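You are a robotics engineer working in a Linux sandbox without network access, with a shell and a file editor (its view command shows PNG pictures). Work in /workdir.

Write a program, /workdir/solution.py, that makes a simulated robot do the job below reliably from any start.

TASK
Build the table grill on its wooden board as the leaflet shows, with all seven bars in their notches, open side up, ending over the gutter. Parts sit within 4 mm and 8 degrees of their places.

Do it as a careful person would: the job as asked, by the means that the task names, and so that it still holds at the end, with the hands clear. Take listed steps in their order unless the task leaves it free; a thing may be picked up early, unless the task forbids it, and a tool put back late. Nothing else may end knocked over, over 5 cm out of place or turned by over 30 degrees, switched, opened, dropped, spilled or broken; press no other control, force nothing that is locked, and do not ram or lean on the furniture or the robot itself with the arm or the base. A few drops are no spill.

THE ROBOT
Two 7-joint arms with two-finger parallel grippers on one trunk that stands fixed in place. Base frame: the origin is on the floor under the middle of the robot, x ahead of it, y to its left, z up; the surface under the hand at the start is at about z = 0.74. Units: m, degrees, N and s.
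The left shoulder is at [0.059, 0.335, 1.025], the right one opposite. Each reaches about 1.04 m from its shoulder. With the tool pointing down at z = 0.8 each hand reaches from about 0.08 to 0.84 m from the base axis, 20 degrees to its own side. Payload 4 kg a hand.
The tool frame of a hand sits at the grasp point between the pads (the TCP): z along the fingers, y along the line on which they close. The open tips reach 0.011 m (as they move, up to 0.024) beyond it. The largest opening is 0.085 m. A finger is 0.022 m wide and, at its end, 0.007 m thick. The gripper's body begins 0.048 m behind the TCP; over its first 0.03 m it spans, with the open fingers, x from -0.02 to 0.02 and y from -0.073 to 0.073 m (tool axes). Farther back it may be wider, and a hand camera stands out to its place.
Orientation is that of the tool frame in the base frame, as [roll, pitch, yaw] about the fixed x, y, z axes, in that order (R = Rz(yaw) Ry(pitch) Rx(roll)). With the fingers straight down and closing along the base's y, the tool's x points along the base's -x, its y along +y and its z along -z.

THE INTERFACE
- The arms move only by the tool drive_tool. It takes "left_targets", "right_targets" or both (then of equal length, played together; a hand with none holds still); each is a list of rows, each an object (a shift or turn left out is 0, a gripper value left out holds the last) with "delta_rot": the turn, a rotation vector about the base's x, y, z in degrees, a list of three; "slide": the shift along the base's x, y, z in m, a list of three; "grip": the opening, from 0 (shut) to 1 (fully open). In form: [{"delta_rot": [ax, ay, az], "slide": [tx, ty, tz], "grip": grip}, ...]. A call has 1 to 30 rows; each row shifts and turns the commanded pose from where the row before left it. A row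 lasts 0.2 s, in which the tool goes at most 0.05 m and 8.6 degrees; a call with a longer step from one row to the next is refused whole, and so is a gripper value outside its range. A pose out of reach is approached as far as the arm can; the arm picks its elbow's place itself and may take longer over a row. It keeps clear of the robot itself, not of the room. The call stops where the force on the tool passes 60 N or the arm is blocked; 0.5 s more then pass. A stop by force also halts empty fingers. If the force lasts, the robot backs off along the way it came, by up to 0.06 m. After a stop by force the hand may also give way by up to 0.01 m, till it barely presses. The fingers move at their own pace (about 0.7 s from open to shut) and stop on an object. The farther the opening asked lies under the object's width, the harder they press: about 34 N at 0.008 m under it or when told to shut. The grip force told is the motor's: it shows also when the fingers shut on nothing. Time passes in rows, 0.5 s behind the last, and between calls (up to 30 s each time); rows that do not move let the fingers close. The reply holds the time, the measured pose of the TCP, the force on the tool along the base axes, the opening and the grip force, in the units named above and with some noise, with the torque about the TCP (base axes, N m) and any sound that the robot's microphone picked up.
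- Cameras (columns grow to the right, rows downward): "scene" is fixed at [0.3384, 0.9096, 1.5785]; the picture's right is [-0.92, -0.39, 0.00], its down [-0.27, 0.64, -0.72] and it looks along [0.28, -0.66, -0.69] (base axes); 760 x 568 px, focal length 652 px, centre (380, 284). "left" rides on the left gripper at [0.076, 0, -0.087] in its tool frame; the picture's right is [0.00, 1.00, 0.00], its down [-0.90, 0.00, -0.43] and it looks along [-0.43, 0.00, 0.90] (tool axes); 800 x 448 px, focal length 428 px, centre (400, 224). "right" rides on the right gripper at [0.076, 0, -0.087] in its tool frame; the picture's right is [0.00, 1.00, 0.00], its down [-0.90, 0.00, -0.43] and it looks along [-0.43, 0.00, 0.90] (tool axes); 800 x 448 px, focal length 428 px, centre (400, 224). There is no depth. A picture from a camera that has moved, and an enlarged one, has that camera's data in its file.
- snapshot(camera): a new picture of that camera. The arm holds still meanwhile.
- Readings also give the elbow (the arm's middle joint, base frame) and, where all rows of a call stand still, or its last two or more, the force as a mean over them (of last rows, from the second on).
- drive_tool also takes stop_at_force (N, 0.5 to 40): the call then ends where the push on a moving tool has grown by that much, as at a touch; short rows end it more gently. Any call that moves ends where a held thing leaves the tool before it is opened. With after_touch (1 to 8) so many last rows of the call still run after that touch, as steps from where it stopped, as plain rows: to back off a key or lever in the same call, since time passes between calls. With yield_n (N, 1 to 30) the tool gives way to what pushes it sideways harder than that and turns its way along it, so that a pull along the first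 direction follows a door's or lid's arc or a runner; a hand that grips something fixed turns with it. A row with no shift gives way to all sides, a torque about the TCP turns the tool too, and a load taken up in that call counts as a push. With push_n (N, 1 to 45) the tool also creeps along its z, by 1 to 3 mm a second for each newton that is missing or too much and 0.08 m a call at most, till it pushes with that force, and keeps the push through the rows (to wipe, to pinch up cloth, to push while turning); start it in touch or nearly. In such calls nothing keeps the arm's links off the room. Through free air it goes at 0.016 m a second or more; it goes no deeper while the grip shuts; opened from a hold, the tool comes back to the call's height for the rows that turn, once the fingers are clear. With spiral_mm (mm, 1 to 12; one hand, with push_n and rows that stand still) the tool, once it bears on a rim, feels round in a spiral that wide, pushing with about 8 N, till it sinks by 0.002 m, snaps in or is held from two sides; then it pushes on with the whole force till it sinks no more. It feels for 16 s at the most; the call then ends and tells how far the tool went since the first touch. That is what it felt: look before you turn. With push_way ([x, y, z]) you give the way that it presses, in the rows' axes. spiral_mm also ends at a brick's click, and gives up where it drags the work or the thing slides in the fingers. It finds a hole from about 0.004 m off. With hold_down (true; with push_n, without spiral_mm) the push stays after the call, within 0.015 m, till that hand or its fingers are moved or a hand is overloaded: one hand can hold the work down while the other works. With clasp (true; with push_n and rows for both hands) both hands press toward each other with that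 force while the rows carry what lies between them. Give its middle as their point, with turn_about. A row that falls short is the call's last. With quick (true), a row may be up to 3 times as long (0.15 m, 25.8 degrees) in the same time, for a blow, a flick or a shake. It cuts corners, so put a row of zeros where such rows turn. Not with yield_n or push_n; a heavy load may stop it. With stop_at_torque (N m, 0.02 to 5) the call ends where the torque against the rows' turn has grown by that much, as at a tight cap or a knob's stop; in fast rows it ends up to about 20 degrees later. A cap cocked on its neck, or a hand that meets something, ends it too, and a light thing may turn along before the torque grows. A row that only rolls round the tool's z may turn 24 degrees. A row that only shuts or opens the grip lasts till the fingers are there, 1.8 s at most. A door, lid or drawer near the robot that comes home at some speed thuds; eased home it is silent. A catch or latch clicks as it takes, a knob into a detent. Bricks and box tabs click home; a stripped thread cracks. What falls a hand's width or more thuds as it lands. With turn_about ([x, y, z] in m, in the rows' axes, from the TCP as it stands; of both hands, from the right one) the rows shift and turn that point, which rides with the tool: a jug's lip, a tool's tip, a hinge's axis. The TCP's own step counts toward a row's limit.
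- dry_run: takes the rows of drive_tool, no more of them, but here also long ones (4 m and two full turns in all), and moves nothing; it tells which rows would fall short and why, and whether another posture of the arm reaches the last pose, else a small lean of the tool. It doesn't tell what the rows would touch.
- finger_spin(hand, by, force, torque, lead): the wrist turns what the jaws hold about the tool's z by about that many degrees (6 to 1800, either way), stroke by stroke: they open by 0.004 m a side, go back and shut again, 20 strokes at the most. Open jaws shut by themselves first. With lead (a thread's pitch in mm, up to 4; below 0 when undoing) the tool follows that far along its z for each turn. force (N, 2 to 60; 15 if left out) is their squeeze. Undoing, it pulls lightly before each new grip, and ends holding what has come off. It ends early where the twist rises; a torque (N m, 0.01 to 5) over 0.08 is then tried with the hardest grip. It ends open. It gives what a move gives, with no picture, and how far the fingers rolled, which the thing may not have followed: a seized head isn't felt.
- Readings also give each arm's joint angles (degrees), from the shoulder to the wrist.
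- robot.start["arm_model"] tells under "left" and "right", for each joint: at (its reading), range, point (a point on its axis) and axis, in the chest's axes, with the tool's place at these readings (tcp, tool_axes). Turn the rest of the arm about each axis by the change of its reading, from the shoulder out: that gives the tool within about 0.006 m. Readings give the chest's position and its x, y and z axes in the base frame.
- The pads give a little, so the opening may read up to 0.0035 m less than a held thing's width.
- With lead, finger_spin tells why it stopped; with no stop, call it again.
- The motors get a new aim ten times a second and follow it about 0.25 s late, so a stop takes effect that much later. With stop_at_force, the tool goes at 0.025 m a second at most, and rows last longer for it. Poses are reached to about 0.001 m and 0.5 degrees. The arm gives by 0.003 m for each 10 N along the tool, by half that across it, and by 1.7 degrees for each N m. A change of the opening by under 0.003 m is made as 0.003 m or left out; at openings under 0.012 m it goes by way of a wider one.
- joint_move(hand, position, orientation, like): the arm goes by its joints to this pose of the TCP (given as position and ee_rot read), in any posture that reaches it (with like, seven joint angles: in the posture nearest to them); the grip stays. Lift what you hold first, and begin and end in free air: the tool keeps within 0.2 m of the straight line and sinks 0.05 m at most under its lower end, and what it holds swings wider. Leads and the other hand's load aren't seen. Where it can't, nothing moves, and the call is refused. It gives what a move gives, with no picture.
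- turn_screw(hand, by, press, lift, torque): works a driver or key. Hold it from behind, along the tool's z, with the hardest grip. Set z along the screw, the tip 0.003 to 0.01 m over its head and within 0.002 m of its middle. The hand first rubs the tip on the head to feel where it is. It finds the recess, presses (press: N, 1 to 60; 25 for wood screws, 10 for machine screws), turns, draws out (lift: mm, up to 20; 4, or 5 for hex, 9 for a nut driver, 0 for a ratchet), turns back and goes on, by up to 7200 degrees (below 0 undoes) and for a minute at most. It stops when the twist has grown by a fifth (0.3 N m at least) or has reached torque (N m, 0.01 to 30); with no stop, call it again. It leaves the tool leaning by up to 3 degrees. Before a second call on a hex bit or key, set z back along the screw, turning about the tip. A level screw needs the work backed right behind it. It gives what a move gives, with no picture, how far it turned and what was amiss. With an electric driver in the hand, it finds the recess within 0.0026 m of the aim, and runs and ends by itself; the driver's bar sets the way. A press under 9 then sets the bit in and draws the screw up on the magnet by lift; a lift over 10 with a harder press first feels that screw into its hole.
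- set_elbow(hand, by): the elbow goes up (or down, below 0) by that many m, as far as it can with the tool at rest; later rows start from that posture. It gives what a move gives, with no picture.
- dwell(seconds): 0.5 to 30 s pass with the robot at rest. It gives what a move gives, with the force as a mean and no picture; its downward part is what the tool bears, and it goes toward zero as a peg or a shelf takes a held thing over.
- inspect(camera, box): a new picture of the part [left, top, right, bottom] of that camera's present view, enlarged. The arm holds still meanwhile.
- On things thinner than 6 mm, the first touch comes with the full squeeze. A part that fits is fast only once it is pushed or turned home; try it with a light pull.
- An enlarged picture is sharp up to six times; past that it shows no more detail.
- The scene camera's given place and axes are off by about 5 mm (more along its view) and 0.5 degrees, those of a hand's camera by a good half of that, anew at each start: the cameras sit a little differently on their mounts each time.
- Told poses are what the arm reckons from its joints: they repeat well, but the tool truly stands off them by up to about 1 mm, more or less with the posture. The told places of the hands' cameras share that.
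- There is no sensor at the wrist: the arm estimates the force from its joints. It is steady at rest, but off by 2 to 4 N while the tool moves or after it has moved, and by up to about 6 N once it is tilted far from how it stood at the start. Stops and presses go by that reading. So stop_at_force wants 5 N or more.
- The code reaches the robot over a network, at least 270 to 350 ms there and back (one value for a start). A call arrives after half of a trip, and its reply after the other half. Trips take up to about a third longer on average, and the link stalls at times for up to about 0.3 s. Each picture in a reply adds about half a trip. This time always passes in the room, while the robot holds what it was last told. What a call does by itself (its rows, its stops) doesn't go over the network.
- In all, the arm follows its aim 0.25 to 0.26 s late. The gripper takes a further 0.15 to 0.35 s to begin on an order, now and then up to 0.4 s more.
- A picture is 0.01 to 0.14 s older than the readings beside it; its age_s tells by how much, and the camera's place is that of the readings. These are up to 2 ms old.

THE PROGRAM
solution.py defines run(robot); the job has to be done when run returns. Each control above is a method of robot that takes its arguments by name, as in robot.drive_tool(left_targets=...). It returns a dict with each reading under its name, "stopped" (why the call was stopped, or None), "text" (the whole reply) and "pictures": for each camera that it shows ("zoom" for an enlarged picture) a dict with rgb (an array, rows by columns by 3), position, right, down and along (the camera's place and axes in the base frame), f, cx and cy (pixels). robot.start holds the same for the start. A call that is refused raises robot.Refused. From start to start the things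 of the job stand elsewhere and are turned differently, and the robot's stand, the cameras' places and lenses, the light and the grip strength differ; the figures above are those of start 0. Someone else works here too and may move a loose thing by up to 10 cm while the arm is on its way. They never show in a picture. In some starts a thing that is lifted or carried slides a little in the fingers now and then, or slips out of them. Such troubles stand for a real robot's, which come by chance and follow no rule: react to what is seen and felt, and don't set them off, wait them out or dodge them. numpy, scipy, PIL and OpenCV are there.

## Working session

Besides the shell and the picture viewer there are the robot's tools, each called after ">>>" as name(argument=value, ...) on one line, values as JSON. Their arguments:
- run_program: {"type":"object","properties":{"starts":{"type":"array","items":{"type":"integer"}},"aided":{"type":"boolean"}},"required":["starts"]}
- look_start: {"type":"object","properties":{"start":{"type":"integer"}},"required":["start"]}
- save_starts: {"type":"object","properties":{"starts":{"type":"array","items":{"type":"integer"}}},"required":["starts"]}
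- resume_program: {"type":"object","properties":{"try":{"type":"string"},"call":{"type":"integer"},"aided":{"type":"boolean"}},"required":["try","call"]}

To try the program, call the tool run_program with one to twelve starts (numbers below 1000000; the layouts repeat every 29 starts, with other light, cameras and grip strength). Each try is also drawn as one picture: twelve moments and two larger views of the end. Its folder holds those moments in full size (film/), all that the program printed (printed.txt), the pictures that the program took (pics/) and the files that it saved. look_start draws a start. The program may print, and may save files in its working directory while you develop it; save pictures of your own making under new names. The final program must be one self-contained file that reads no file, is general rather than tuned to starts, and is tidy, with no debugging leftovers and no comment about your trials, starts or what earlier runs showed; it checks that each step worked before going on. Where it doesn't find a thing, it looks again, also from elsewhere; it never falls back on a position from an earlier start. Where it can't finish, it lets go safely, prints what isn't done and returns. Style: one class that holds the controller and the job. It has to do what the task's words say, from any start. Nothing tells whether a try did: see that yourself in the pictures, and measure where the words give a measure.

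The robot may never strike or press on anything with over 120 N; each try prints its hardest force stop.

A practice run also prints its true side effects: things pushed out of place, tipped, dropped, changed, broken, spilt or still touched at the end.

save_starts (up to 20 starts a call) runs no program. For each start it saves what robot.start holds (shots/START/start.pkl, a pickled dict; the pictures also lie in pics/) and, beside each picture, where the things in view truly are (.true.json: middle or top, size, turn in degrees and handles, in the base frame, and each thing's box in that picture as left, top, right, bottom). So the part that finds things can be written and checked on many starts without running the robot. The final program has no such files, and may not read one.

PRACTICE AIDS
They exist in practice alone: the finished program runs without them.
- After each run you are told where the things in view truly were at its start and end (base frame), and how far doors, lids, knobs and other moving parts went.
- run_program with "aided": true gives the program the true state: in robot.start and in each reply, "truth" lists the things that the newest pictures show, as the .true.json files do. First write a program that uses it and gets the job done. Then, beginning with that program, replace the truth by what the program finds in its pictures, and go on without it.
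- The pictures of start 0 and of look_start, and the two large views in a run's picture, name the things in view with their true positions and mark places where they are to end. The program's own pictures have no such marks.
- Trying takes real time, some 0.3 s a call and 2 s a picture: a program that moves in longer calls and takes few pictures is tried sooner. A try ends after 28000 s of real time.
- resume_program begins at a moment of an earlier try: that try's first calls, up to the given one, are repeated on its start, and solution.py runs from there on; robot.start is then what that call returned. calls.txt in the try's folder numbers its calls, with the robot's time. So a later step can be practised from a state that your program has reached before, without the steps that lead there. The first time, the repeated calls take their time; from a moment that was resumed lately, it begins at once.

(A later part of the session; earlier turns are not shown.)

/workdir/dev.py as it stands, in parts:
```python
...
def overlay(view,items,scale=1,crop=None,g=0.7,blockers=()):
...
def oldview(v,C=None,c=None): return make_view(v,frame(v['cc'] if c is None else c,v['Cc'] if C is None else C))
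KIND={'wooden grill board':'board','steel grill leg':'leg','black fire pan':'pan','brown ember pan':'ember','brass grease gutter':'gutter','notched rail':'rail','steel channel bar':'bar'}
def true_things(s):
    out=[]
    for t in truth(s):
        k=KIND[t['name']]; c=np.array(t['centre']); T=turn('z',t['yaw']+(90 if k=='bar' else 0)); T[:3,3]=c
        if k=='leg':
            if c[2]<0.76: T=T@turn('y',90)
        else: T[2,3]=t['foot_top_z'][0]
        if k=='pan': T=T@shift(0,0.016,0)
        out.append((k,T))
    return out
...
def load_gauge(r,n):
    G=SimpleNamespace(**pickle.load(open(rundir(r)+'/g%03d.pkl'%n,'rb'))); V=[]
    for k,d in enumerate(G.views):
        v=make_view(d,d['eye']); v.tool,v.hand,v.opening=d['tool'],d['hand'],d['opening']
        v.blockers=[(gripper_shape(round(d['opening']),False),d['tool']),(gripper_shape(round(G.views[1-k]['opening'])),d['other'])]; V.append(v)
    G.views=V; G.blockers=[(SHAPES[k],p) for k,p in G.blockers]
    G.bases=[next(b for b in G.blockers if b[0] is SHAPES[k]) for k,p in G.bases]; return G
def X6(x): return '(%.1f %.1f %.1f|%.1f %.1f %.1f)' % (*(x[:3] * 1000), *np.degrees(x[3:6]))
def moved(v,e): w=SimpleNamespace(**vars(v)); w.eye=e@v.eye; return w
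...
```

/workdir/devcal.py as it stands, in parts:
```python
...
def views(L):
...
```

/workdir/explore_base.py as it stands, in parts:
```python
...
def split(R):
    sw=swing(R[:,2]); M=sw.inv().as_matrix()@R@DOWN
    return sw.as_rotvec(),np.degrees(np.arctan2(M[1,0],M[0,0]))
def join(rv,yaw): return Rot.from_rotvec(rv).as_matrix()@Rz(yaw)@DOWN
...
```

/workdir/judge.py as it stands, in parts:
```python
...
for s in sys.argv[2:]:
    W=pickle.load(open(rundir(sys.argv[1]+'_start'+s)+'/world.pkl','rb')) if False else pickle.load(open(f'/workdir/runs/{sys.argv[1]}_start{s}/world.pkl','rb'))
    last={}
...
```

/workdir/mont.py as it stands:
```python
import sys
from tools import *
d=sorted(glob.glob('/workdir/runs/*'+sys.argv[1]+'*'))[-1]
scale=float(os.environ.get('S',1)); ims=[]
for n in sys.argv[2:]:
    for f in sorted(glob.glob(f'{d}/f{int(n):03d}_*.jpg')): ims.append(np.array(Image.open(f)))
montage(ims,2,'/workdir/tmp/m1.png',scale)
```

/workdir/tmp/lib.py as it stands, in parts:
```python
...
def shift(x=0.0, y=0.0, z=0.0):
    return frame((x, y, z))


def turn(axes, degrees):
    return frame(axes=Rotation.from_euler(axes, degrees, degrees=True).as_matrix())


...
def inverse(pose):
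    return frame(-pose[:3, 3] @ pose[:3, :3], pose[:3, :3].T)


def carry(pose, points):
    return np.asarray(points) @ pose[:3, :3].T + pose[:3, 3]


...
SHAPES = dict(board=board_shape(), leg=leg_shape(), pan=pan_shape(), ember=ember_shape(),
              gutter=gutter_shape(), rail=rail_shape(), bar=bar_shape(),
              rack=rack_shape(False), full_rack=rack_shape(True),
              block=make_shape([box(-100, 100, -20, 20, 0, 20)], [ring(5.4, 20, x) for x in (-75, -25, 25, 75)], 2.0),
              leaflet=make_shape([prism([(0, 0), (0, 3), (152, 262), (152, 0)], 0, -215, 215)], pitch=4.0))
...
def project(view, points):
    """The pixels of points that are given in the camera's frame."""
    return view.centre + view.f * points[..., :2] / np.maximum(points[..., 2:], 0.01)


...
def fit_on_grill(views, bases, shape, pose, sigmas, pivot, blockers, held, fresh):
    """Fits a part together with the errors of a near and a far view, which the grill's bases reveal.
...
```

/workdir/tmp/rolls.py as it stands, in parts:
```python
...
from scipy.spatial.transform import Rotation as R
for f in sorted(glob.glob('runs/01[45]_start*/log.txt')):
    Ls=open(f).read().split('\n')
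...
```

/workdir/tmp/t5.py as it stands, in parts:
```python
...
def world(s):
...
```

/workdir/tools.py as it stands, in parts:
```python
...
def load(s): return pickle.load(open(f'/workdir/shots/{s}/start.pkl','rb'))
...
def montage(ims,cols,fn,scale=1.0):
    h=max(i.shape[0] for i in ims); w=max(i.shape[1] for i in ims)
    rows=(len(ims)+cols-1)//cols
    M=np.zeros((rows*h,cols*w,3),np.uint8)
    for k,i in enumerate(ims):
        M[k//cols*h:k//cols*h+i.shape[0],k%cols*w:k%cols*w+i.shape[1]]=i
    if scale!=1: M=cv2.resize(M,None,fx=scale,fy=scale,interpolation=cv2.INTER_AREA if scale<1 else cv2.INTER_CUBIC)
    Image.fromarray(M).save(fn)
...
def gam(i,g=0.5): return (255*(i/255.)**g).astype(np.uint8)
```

View /workdir/tmp/m1.png

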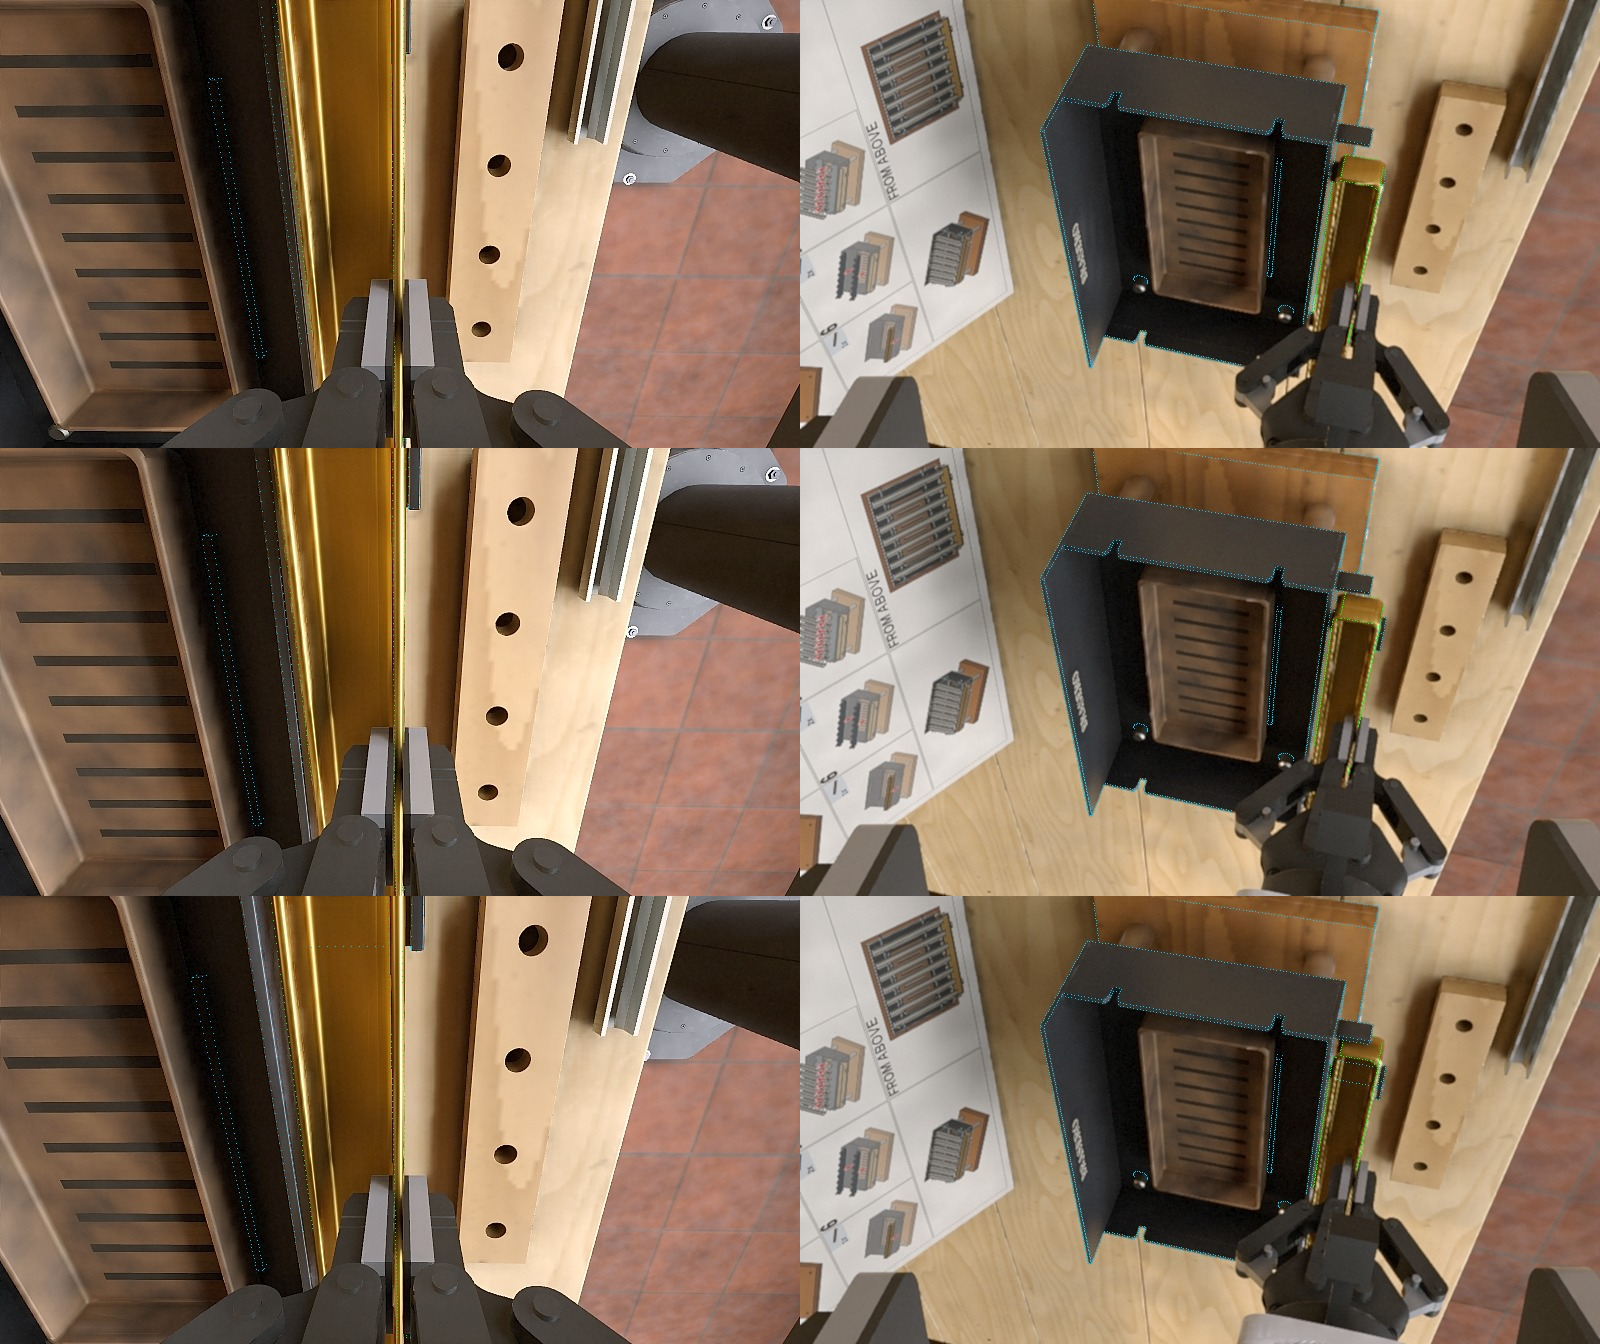

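```bash
cd /workdir; cat > tmp/t19.py <<'E'
from dev import *
import re
for run in sorted(glob.glob('runs/016_start*')):
    if not os.path.exists(run+'/world.pkl'): continue
    W=pickle.load(open(run+'/world.pkl','rb')); out=[]
    for l in open(run+'/log.txt'):
        if 'MISFIT gutter' in l:
            c=float(l[:6]); ts=[t for cc,T in W['truths'] if abs(cc-c)<.06 for t in T]
            g=[t for t in ts if 'gutter' in t['name']][0]; p=[t for t in ts if 'fire pan' in t['name']][0]
            P=turn('z',p['yaw']); P[:3,3]=p['centre']
            if P[0,1]<0: P=P@turn('z',180)
            P=P@shift(0,.016,0); r=1e3*carry(inverse(P),g['centre']); e=re.findall(r'\[([^\]]*)\]',l)[1].replace('|',' ').split()
            out.append('  %.0f true x%.0f y%.1f z%.0f h%.0f dyaw%.0f | est %s %s %s p%s'%(c,r[0],r[1]+94.6,1e3*g['centre'][2]-841,1e3*np.ptp(g['foot_top_z'])-20,(g['yaw']-p['yaw']+90)%180-90,e[0],e[1],e[2],e[4]))
    print(run[5:]); print('\n'.join(out))
E
./py tmp/t19.py;  ./lg 016 40 368 390 250 | cut -c1-170; grep PLAN runs/016_start40/log.txt | grep gutter | cut -c1-260
```

```text
016_start29
  389 true x0 y0.2 z0 h0 dyaw-1 | est -0.7 0.7 0.0 p-0.1
  397 true x0 y0.2 z0 h0 dyaw-1 | est 0.2 -0.2 -0.6 p-0.2
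016_start32
  445 true x4 y-0.4 z5 h12 dyaw0 | est 1.0 -0.8 5.0 p-1.4
  461 true x4 y-0.4 z5 h12 dyaw0 | est 1.2 -0.6 4.8 p-1.3
  476 true x7 y0.6 z5 h12 dyaw0 | est 3.4 -0.3 4.9 p-1.2
  492 true x1 y0.6 z0 h0 dyaw0 | est -3.1 0.1 -0.2 p1.9
  508 true x5 y0.6 z5 h12 dyaw0 | est 0.3 1.0 5.0 p-0.8
  523 true x5 y0.6 z5 h13 dyaw-1 | est 0.5 -0.4 5.0 p-0.8
  615 true x2 y1.6 z0 h0 dyaw1 | est -0.2 0.8 0.4 p0.6
  622 true x2 y1.6 z0 h0 dyaw1 | est 0.1 -0.4 -0.2 p-0.0
016_start34
  405 true x0 y0.3 z0 h0 dyaw0 | est 0.8 -0.1 -0.8 p-0.5
  412 true x0 y0.3 z0 h0 dyaw0 | est 0.3 -0.3 -1.2 p0.5
016_start35
  405 true x1 y-0.4 z0 h0 dyaw0 | est 0.1 -0.3 -1.4 p-0.2
  412 true x1 y-0.4 z0 h0 dyaw0 | est 1.7 -0.5 -0.4 p0.2
016_start36
  399 true x2 y0.6 z0 h0 dyaw1 | est 0.2 0.4 -0.4 p0.7
  405 true x2 y0.6 z0 h0 dyaw1 | est 0.7 0.7 -0.6 p0.2
016_start38
  383 true x1 y0.4 z0 h0 dyaw0 | est 0.9 0.8 -0.1 p-0.2
  390 true x1 y0.4 z0 h0 dyaw0 | est 0.5 0.2 -0.4 p0.1
016_start40
  453 true x2 y-0.4 z4 h10 dyaw0 | est 0.0 -0.7 3.9 p1.1
  468 true x3 y-0.4 z5 h12 dyaw0 | est -0.6 0.2 5.4 p1.0
  485 true x6 y-0.4 z5 h12 dyaw0 | est 3.5 0.1 5.8 p0.8
  501 true x-0 y-0.4 z0 h0 dyaw0 | est -3.8 0.2 0.1 p-2.0
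  517 true x5 y0.6 z5 h12 dyaw0 | est 1.2 1.5 5.2 p1.2
  531 true x5 y-0.4 z11 h0 dyaw0 | est 0.4 -0.1 10.3 p-1.7
  616 true x-2 y-0.4 z5 h12 dyaw0 | est -0.3 -0.1 4.8 p-2.2
  633 true x-1 y-0.4 z6 h16 dyaw0 | est -4.5 -0.5 4.4 p-4.5
  648 true x6 y-0.4 z11 h0 dyaw0 | est 3.3 -0.1 9.2 p-0.3
  663 true x-1 y-1.4 z6 h16 dyaw0 | est -8.2 -0.7 2.9 p-5.9
  678 true x7 y0.6 z5 h12 dyaw0 | est 0.2 1.0 1.9 p1.0
  695 true x6 y-1.4 z11 h2 dyaw0 | est -0.8 -0.6 5.8 p-0.6
  784 true x3 y-0.4 z0 h0 dyaw0 | est 0.1 0.2 -1.3 p-0.9
  790 true x2 y0.6 z0 h0 dyaw0 | est 0.9 0.8 -0.8 p0.2
 368.6 drive l [596.1 -11.1 901.6|-179 0.1 -90.2] n7 err (0.2 0.5 -2.9|0 0 0) w 9.9 F [ 0.7 2.5 -0.7] 
 368.6 fit#31 ember free q 0.75 w 0.67 base 0.72 (0.6 0 -0.2|0.2 0.1 0) TRUE(-1 1 0 h-1)
 368.6 MISFIT ember [0.6 0.5] [0.6 0 -0.2|0.2 0.1 0]
 368.6 PLAN gutter cost 1.2 seat 0 part [710 220 740|0 0 -165] take left [713 208.7 773.3|180 0 15] 2.5 15.5 put left [530.3 -11 864.3|180 0 -90.2] 14.5 meet False held [
 368.6 PICK
 368.6 PARK
 375 drive l [678.5 219.9 949|-179.9 -25.4 -0.1] n15 err (-0.3 -0.1 0.2|0.1 0 -0.1) w 84.8 F [-1.3 0.8 -1. ] q [ 33 34 34 88 -24 38 7] 
 378.4 drive l [712.9 208.2 842.9|-179.9 -0.1 14.9] n7 err (-0.1 -0.5 -0.4|0.1 -0.1 -0.1) w 44.8 F [0.6 1.8 0.8] 
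 378.4 fit#32 gutter q 0.65 w 0.63 (0.9 -0.6 0|0 0 -0.3) [710.9 219.4 740|0 0 -165.3] TRUE(0 1 0 h0)
 380.8 drive l [713.1 208.4 843.4|-179.9 -0.2 14.9] w 16 F [0.6 1.7 1.1] 
 383.3 drive l [713.5 207.7 813.1|179.8 0.3 14.9] n7 err (-0.4 -0.3 -0.2|-0.3 0.2 0.2) w 16 F [ 0.6 -0.1 2.2] 10 
 385.9 drive l [714.2 207.1 784.9|-179.9 -0.2 14.4] n8 err (0.3 -0.9 11.6|0.1 -0.2 -0.3) w 16 F [-0.4 0.5 2.1] 10 STOP stopped in row 9 
 385.9 TROUBLE in pick : the hand met something on its way to the gutter
 385.9 BACK_OFF
 388.2 drive l [714.5 207.8 844|-179.9 -0.2 14.4] n6 err (0.3 0.7 -0.9|0 0 0) w 16 F [0.3 1.2 0.2] 
 388.2 SURVEY
 228.1  PLAN gutter cost 4.5 seat None part [755.8 -0.8 740.0|0.0 0.0 90.1] take right [767.7 -56.5 773.5|180.0 -30.0 90.1] 2.5 10.5 put right [659.3 194.2 773.5|180.0 -30.0 15.0] 14.5 meet False held [31.5 -11.8 56.8|180.0 30.0 180.0] cpu 6.5
 368.6  PLAN gutter cost 1.2 seat 0 part [710.0 220.0 740.0|0.0 0.0 -165.0] take left [713.0 208.7 773.3|180.0 0.0 15.0] 2.5 15.5 put left [530.3 -11.0 864.3|180.0 0.0 -90.2] 14.5 meet False held [0.0 -11.8 33.3|180.0 0.0 180.0] cpu 0.2
 404.2  PLAN gutter cost 1.8 seat 0 part [780.4 224.1 740.0|0.0 0.0 14.8] take left [776.4 210.8 775.0|180.0 -20.0 14.8] 2.5 15.5 put left [530.7 -4.0 866.0|-180.0 -20.0 -90.1] 14.5 meet False held [-5.1 -11.7 35.4|180.0 20.0 180.0] cpu 0.2
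 566.9  PLAN gutter cost 2.0 seat 0 part [782.3 224.3 740.0|0.0 0.0 15.2] take left [781.8 212.0 776.0|180.0 -10.0 15.2] 2.5 15.5 put left [530.4 -7.3 867.0|-180.0 -10.0 -90.0] 14.5 meet False held [-2.6 -11.8 36.1|180.0 10.0 180.0] cpu 0.2
 731.6  PLAN gutter cost 2.2 seat 0 part [791.4 225.3 740.0|0.0 0.0 15.1] take left [788.5 212.3 772.2|180.0 -20.0 15.1] 2.5 10.5 put left [530.7 -4.8 863.2|-180.0 -20.0 -90.2] 9.5 meet False held [-5.1 -11.7 32.4|180.0 20.0 180.0] cpu 0.2
```

```bash
cd /workdir; cat > tmp/t20.py <<'E'
from dev import *
ims=[]
for run,n in (('016_start32',34),('016_start32',35),('016_start40',35),('016_start36',0)):
    if not n: n=[int(l.split('#')[1].split()[0]) for l in open(f'runs/{run}/log.txt') if 'gutter held' in l][1]
    G=load_gauge(run,n); r=fit_on_grill(G.views,G.bases,SHAPES['gutter'],G.pose,G.sigma,G.pivot,G.blockers,True,G.fresh)
    print(run,n,X6(r.step),X6(r.step[6:]),X6(r.step[12:]),r.step[18])
    v=moved(G.views[1],r.far_error); e=min((carry(r.pose,(x,0,.01)) for x in(-.111,.111)),key=lambda p:np.linalg.norm(p-v.eye[:3,3]))
    x,y=project(v,carry(inverse(v.eye),e)).astype(int); k=6; o=overlay(v,[(SHAPES['gutter'],r.pose)]+G.bases,k)
    ims+=[cv2.resize(gam(v.rgb[y-40:y+30,x-40:x+40],.7),None,fx=k,fy=k,interpolation=cv2.INTER_CUBIC),o[k*(y-40):k*(y+30),k*(x-40):k*(x+40)]]
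montage(ims,4,'tmp/m1.png',.8)
E
./py tmp/t20.py; grep -h "gutter\|ember free" runs/016_start32/log.txt | grep "fit#3[2-6]" | cut -c1-230
```

```text
016_start32 34 (-0.5 0.0 0.1|-0.1 -0.6 -0.2) (0.3 0.5 0.3|0.0 -0.0 0.0) (-0.2 0.0 -1.1|0.1 0.2 -0.2) 0.0006379281928059848
016_start32 35 (0.0 -0.0 0.1|-0.2 -0.1 -0.1) (-0.2 -0.2 -0.0|-0.0 0.0 -0.0) (0.2 0.0 -1.8|0.1 0.2 -0.2) 0.0008622459937738557
016_start40 35 (-0.2 0.1 0.0|0.1 -0.1 -0.1) (-0.4 0.1 -0.0|0.0 0.0 -0.0) (1.1 -0.8 -2.6|0.1 -0.1 0.0) 0.0012568613401589064
016_start36 36 (-0.0 0.0 0.1|-0.2 -0.3 0.0) (0.0 0.0 0.0|-0.0 0.0 -0.0) (-1.3 -1.0 -2.5|-0.0 0.0 -0.2) 0.00038769386164313
 408.1    fit#32 ember free q 0.78 w 0.70 base 0.68 (-0.1 -0.2 0.0|0.3 0.1 0.4) TRUE(-0 0 -0 h-1) own (-0.1 -0.0 -0.1|0.0 -0.0 -0.0) far (-0.2 -0.2 -1.0|0.1 0.2 -0.2) -0.4 [620.3 -9.4 807.0|0.3 0.1 -89.3]
 418.1   fit#33 gutter q 0.74 w 0.71 (1.5 0.9 0.0|0.0 0.0 0.4) [621.5 190.9 740.0|0.0 0.0 0.4] TRUE(-0 0 0 h0)
 434.2     fit#34 gutter held q 0.78 w 0.73 base 0.69 (-0.5 -0.0 0.1|-0.3 -0.6 -0.2) TRUE(-1 -2 0 h-2) own (0.3 0.5 0.3|0.0 -0.0 0.0) far (-0.2 0.0 -1.1|0.1 0.2 -0.2) 0.7 [522.8 -8.9 880.9|-0.4 0.8 -89.4]
 439.1     fit#35 gutter held q 0.78 w 0.72 base 0.66 (0.0 -0.0 0.1|-0.2 -0.1 -0.1) TRUE(-0 -1 0 h1) own (-0.2 -0.0 -0.0|0.0 0.0 -0.0) far (0.2 0.0 -1.8|0.1 0.2 -0.2) 0.8 [523.2 -9.9 845.7|-0.1 0.2 -89.3]
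 445.4     fit#36 gutter held q 0.77 w 0.73 base 0.69 (-0.1 0.1 -0.3|0.4 1.2 0.3) TRUE(-0 -2 -0 h6) own (-0.4 -0.1 -0.0|-0.0 0.0 -0.0) far (-0.1 -0.4 -1.5|0.1 0.2 -0.2) -0.7 [525.1 -11.7 836.0|0.3 -1.4 -89.5]
```

View /workdir/tmp/m1.png

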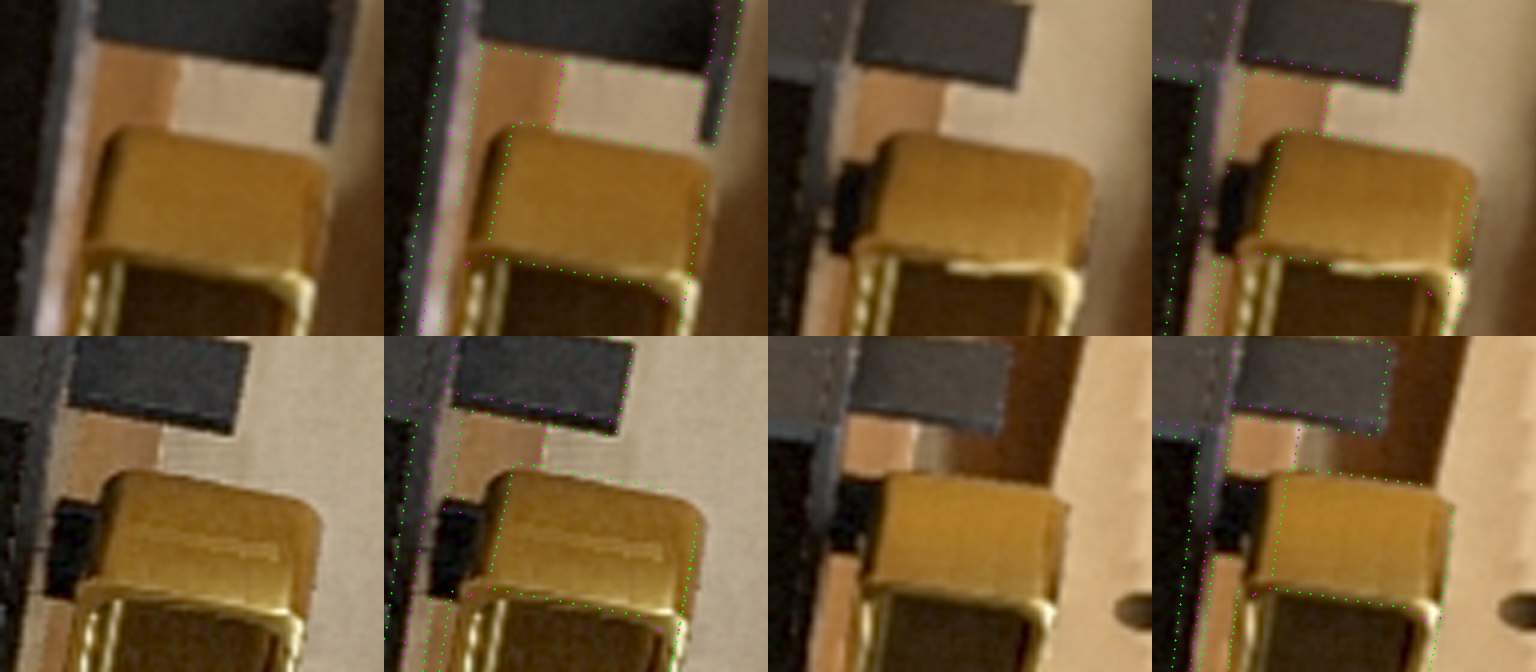

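```bash
cd /workdir; ./lg 016 34 815 935 190 | grep -v "drive l\|held \[" | head -32; echo; ./lg 016 36 780 880 190 | grep "PLAN\|fit#\|TROU\|BACK\|drive r.*w 16\|drive r.*w 0"; echo; ./lg 016 38 606 670 190 | grep "PLAN\|fit#\|TROU\|BACK\|drive l" | head -12; grep -n " thing bar" runs/016_start34/log.txt | sed -n 8,14p; n=$(./lg 016 34 854 900 | grep -o "fit#[0-9]*" | head -2 | tr -d 'fit#' | tr '\n' ' '); ./py mont.py 016_start34 $n
```

```text
 818.1 drive r [540.1 -410.3 845.9|179.9 -0.1 -9.5] w 36.4 F [-2.1 -0.3 1. ] 
 820.6 drive r [539.8 -409.9 815.6|179.9 0 -9.1] n6 err (0.2 0.2 -0.4|-0.1 0 0.2) w 36.4 F [-0.8 0.1 2.2] 10 
 823.4 drive r [539.9 -410.2 775.5|-179.8 -0.3 -9.6] n8 err (0.3 -0.1 -0.5|0.1 -0.3 -0.3) w 36.4 F [-1.2 0.9 1.8] 10 
 825.4 drive r [539.7 -410.4 775.8|-179.4 0 -9.6] w 16 F [-1.4 1.2 2.2] 
 827.4 drive r [540 -410.4 805.5|-179.4 0 -9.6] n4 err (0.3 0 -0.3|0 0 0) w 16 F [0.1 0.2 1.3] 
 827.4 PLACE
 832.5 BACK_OFF
 834.9 drive r [621.8 -16.8 1006.6|179.7 -0.2 4.9] n6 err (-0.5 -0.1 -0.2|0 -0.1 -0.1) w 0 F [-0.7 0.1 1.9] 
 834.9 SURVEY
 839 drive r [589.8 -139.8 1055.2|179.9 0.2 0.1] n4 err (-0.2 0.2 0.2|-0.1 0.2 0.1) w 85.2 F [-0.7 0.5 1. ] 
 843.4 drive r [719.7 -120.1 1055.7|-179.9 -31.9 -0.2] n5 err (-0.3 -0.1 0.7|0.1 0.1 -0.1) w 85.2 F [-1.4 1.3 1.1] 
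 849.3 drive r [720.5 -418.9 1054.4|179.9 -32.1 0.4] n9 err (0.5 1.1 -0.6|-0.1 -0.1 0.3) w 85.2 F [-1.2 2.1 1.8] q [-11 28 0 76 -8 44 15] 
 854.6 drive r [589.5 -421.2 1054.1|180 -0.1 0] n5 err (-0.5 -1.2 -0.9|0 -0.1 0) w 85.2 F [-0.5 0.4 2.4] 
 854.6 PICK
 854.6 PARK
 871.5 drive r [593.8 -487.7 947.1|-179.8 -25.5 -20] n5 err (-0.2 0.2 0.3|0.2 -0.1 0.1) w 85.2 F [-0.8 0.4 0.2] 
 874.6 drive r [623.6 -498.7 845.8|179.7 0.1 -28.9] n4 err (0.3 -0.2 -0.2|-0.2 0.2 -0.2) w 45.2 F [-0.7 1.3 2. ] 
 874.6 fit#73 bar q 0.71 w 0.70 (0.4 1.6 0|0 0 1.3) [623.7 -497 740|0 0 152.6] TRUE(-1 -0 0 h0)
 877.6 drive r [623.5 -498.5 845.5|179.7 0 -28.9] w 36.4 F [-0.9 1.6 2.2] 
 880 drive r [624.2 -496.9 816.4|180 0 -27.5] n6 err (0.5 0.1 0.4|0 0 -0.1) w 36.4 F [-1.2 0.3 1.4] 10 
 883.1 drive r [623 -496.9 775.5|180 0 -27.5] n9 err (-0.7 0.1 -0.5|0 0 -0.1) w 36.4 F [-0.5 0. 2.2] 10 q [-13 53 8 74 -8 53 -6] 
 884.5 drive r [623.1 -496.9 775.8|180 0 -27.5] n1 err (-0.6 0 0.3|0 0 0) w 36.4 F [-0.5 0.2 2.3] 
 886 drive r [624.1 -496.2 775.8|180 0 -27.5] n1 err (0.4 0.7 0|0 0 0) w 36.4 F [-0.5 -0.9 1.9] 
 887.4 drive r [624.6 -497.3 775.6|180 0 -27.5] n1 err (0.5 -0.3 -0.2|0 0 0) w 36.4 F [-0.2 0.1 2.1] 
 889.2 drive r [624.5 -497.3 775.8|180 0 -27.5] w 16 F [-0.6 0.3 2.1] 
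 891.2 drive r [624.2 -498.3 805.8|180 0 -27.5] n4 err (-0.3 -1 0|0 0 0) w 16 F [-0.7 0.8 1.5] 
 891.2 PLACE
 896.8 drive r [621.2 -17.1 946.4|180 -0.1 4.7] n20 err (-0.9 1.3 0.4|0 -0.1 0.1) w 16 F [ 0.3 0. -0.8] q [ 29 52 0 44 0 84 -24] 
 896.8 fit#74 bar held q 0.80 w 0.68 base 0.64 (-0.7 0 -0.5|0.7 -0.2 0) TRUE(0 -0 0 h1)
 903.9 drive r [623.3 -18.2 913.6|179.6 -0.2 4.6] n7 err (-0.1 -0.6 6|0.2 -0.1 -0.1) w 16 F [-2.1 -0.2 10.2] 
 903.9 fit#75 bar held q 0.73 w 0.68 base 0.61 (0.2 0 -0.1|0.3 0 0) TRUE(0 -0 0 h-0)
 909.1 drive r [624 -17.8 913.2|179.2 -0.2 4.6] n1 err (0.7 0.4 -0.4|0.1 0 0) w 16 F [-0.4 1. 6.4] 

 780 fit#74 bar q 0.64 w 0.63 (0.6 -0.4 0|0 0 0.1) [496.3 -410.8 740|0 0 120.7] TRUE(331 268 0 h0)
 789 drive r [490.2 -400 772.2|-179.7 -0.1 -59.4] w 16.1 F [-0.1 0.5 -0.5] 
 790.8 BACK_OFF
 793.2 drive r [491.1 -400.5 862.4|-179.6 -0.1 -59.4] n7 err (0.2 -0.1 0.2|0 0 0) w 0 F [-0.6 -0.1 0.2] 
 810.6 PLAN bar cost 2.4 seat 5 part [465.9 -361 740|0 0 120.9] take right [468.1 -364.7 775.6|180 -10 120.9] 16 36 put right [584.3 87.1 895.6|180 -10 1.2] 23 meet False held [-1.9 0 35.8|1
 836.5 fit#75 bar q 0.40 w 0.36 (1.8 1.2 0|0 0 -1.5) [467.7 -359.8 740|0 0 119.4] TRUE(28 -49 0 h0)
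 836.5 TROUBLE in pick : the bar is not where it was
 836.5 BACK_OFF
 856.6 PLAN bar cost 2.4 seat 5 part [493.7 -409.8 740|0 0 117.9] take right [495.7 -413.7 775.6|-180 -10 117.9] 16 36 put right [584.3 87.2 895.6|180 -10 1.4] 23 meet False held [-1.9 0 35.
 879 fit#76 bar q 0.75 w 0.75 (2 1 0|0 0 1.5) [495.7 -408.8 740|0 0 119.4] TRUE(0 -0 0 h0)

 606.1 drive l [576.7 202.1 951.4|-179.8 0.2 4] n7 err (0 0.1 -2.2|0 0 0) w 20.5 F [-0.1 -0.9 -1. ] 
 606.1 fit#55 bar free q 0.73 w 0.60 base 0.73 (-0.1 0.1 0.1|0 0 -0.2) TRUE(-0 -0 -0 h-0)
 606.1 PLAN bar cost 2.6 seat 2 part [474.7 -167.5 740|0 0 179.5] take left [474.7 -167.5 774|180 0 -0.5] 16 36 put left [578.6 169 894|180 0 4.2] 20 meet False held [0 0 34|180 0 180] cpu 1
 614.1 drive l [445.2 -156.8 946.5|179.8 -25.7 -19.8] n11 err (-0.1 0 -0.3|-0.3 -0.2 0.1) w 85.3 F [2.1 0.6 0.2] q [ 49 35 -17 84 36 48 -63] 
 617.4 drive l [475.1 -167 844.7|-179.9 0.2 -0.5] n5 err (0.4 0.5 0.7|0.1 0.2 0) w 45.2 F [-0.2 0.3 1.3] 
 617.4 fit#56 bar q 0.54 w 0.49 (0.1 -0.1 0|0 0 0) [474.8 -167.5 740|0 0 179.6] TRUE(0 1 0 h0)
 620.3 drive l [475.5 -166.9 844.5|-179.9 0.1 -0.5] w 36.5 F [0. 0.3 1.4] 
 622.9 drive l [474.4 -167.3 813.1|-179.9 0.1 -0.5] n7 err (-0.4 0.2 -0.9|0.1 0.1 -0.1) w 36.5 F [0.1 0.2 1.5] 10 
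 625.9 drive l [474.4 -167.6 774.2|180 0.1 -0.5] n8 err (-0.4 -0.1 0.2|0 0.1 -0.1) w 36.5 F [-0.1 1.4 0.8] 10 
 627.8 drive l [474.5 -167.7 774.6|-179.9 0.1 -0.5] w 0 F [-0.2 1.2 0.7] 
 627.8 TROUBLE in check_hold : the bar is not between the fingers
 627.8 BACK_OFF
474: 854.6     thing bar [619.4 14.5 860.0|0.0 0.0 4.6] 4 0.45
475: 854.6     thing bar [616.8 47.4 860.0|0.0 0.0 4.6] 3 0.36
476: 854.6     thing bar [608.9 146.1 860.0|0.0 0.0 4.6] 0 0.35
477: 854.6     thing bar [611.6 113.2 860.0|0.0 0.0 4.6] 1 0.33
478: 854.6     thing bar [614.2 80.3 860.0|0.0 0.0 4.6] 2 0.30
483: 854.6     thing bar [623.3 -498.5 740.0|0.0 0.0 151.3] None 0.39
605:1056.2     thing bar [619.5 14.7 860.0|0.0 0.0 4.5] 4 0.45
```

View /workdir/tmp/m1.png

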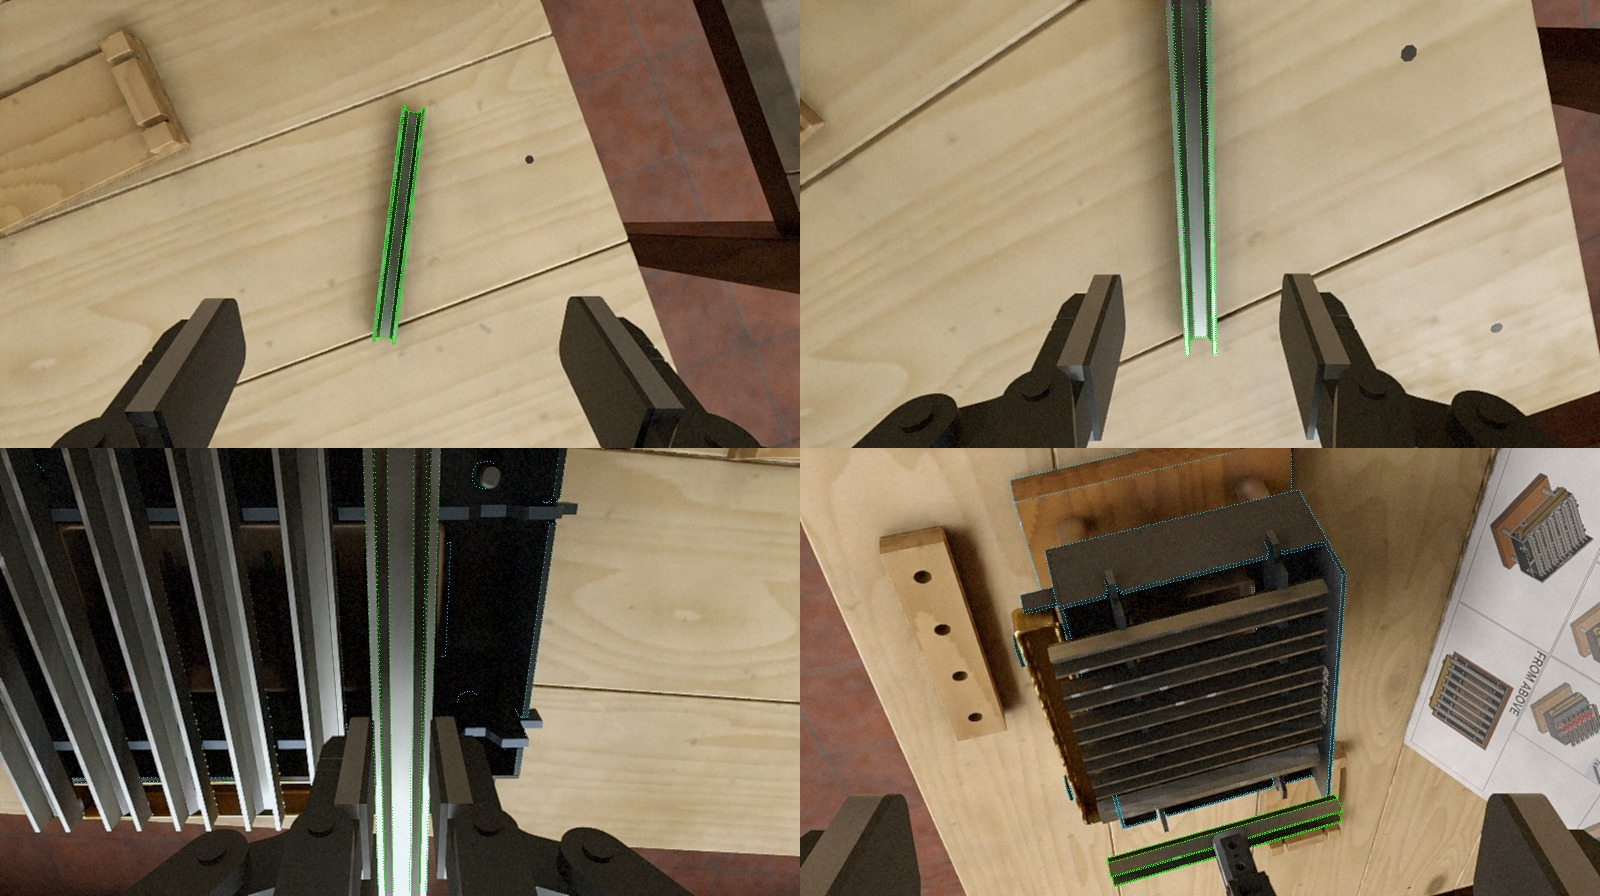

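```bash
cd /workdir && wc -l src/*.py && cat build.sh
```

```text
   73 src/p0_head.py
  214 src/p1_shapes.py
  232 src/p2_vision.py
  177 src/p3_find.py
  307 src/p4_arms.py
  547 src/p5_job.py
 1550 total
#!/bin/bash
# build.sh [final | extra.py]
cd /workdir
if [ "$1" = final ]; then cat src/p*.py > solution.py; else cat src/p*.py tmp/debug.py $1 > solution.py; fi
python3 -m py_compile solution.py && wc -l solution.py
```

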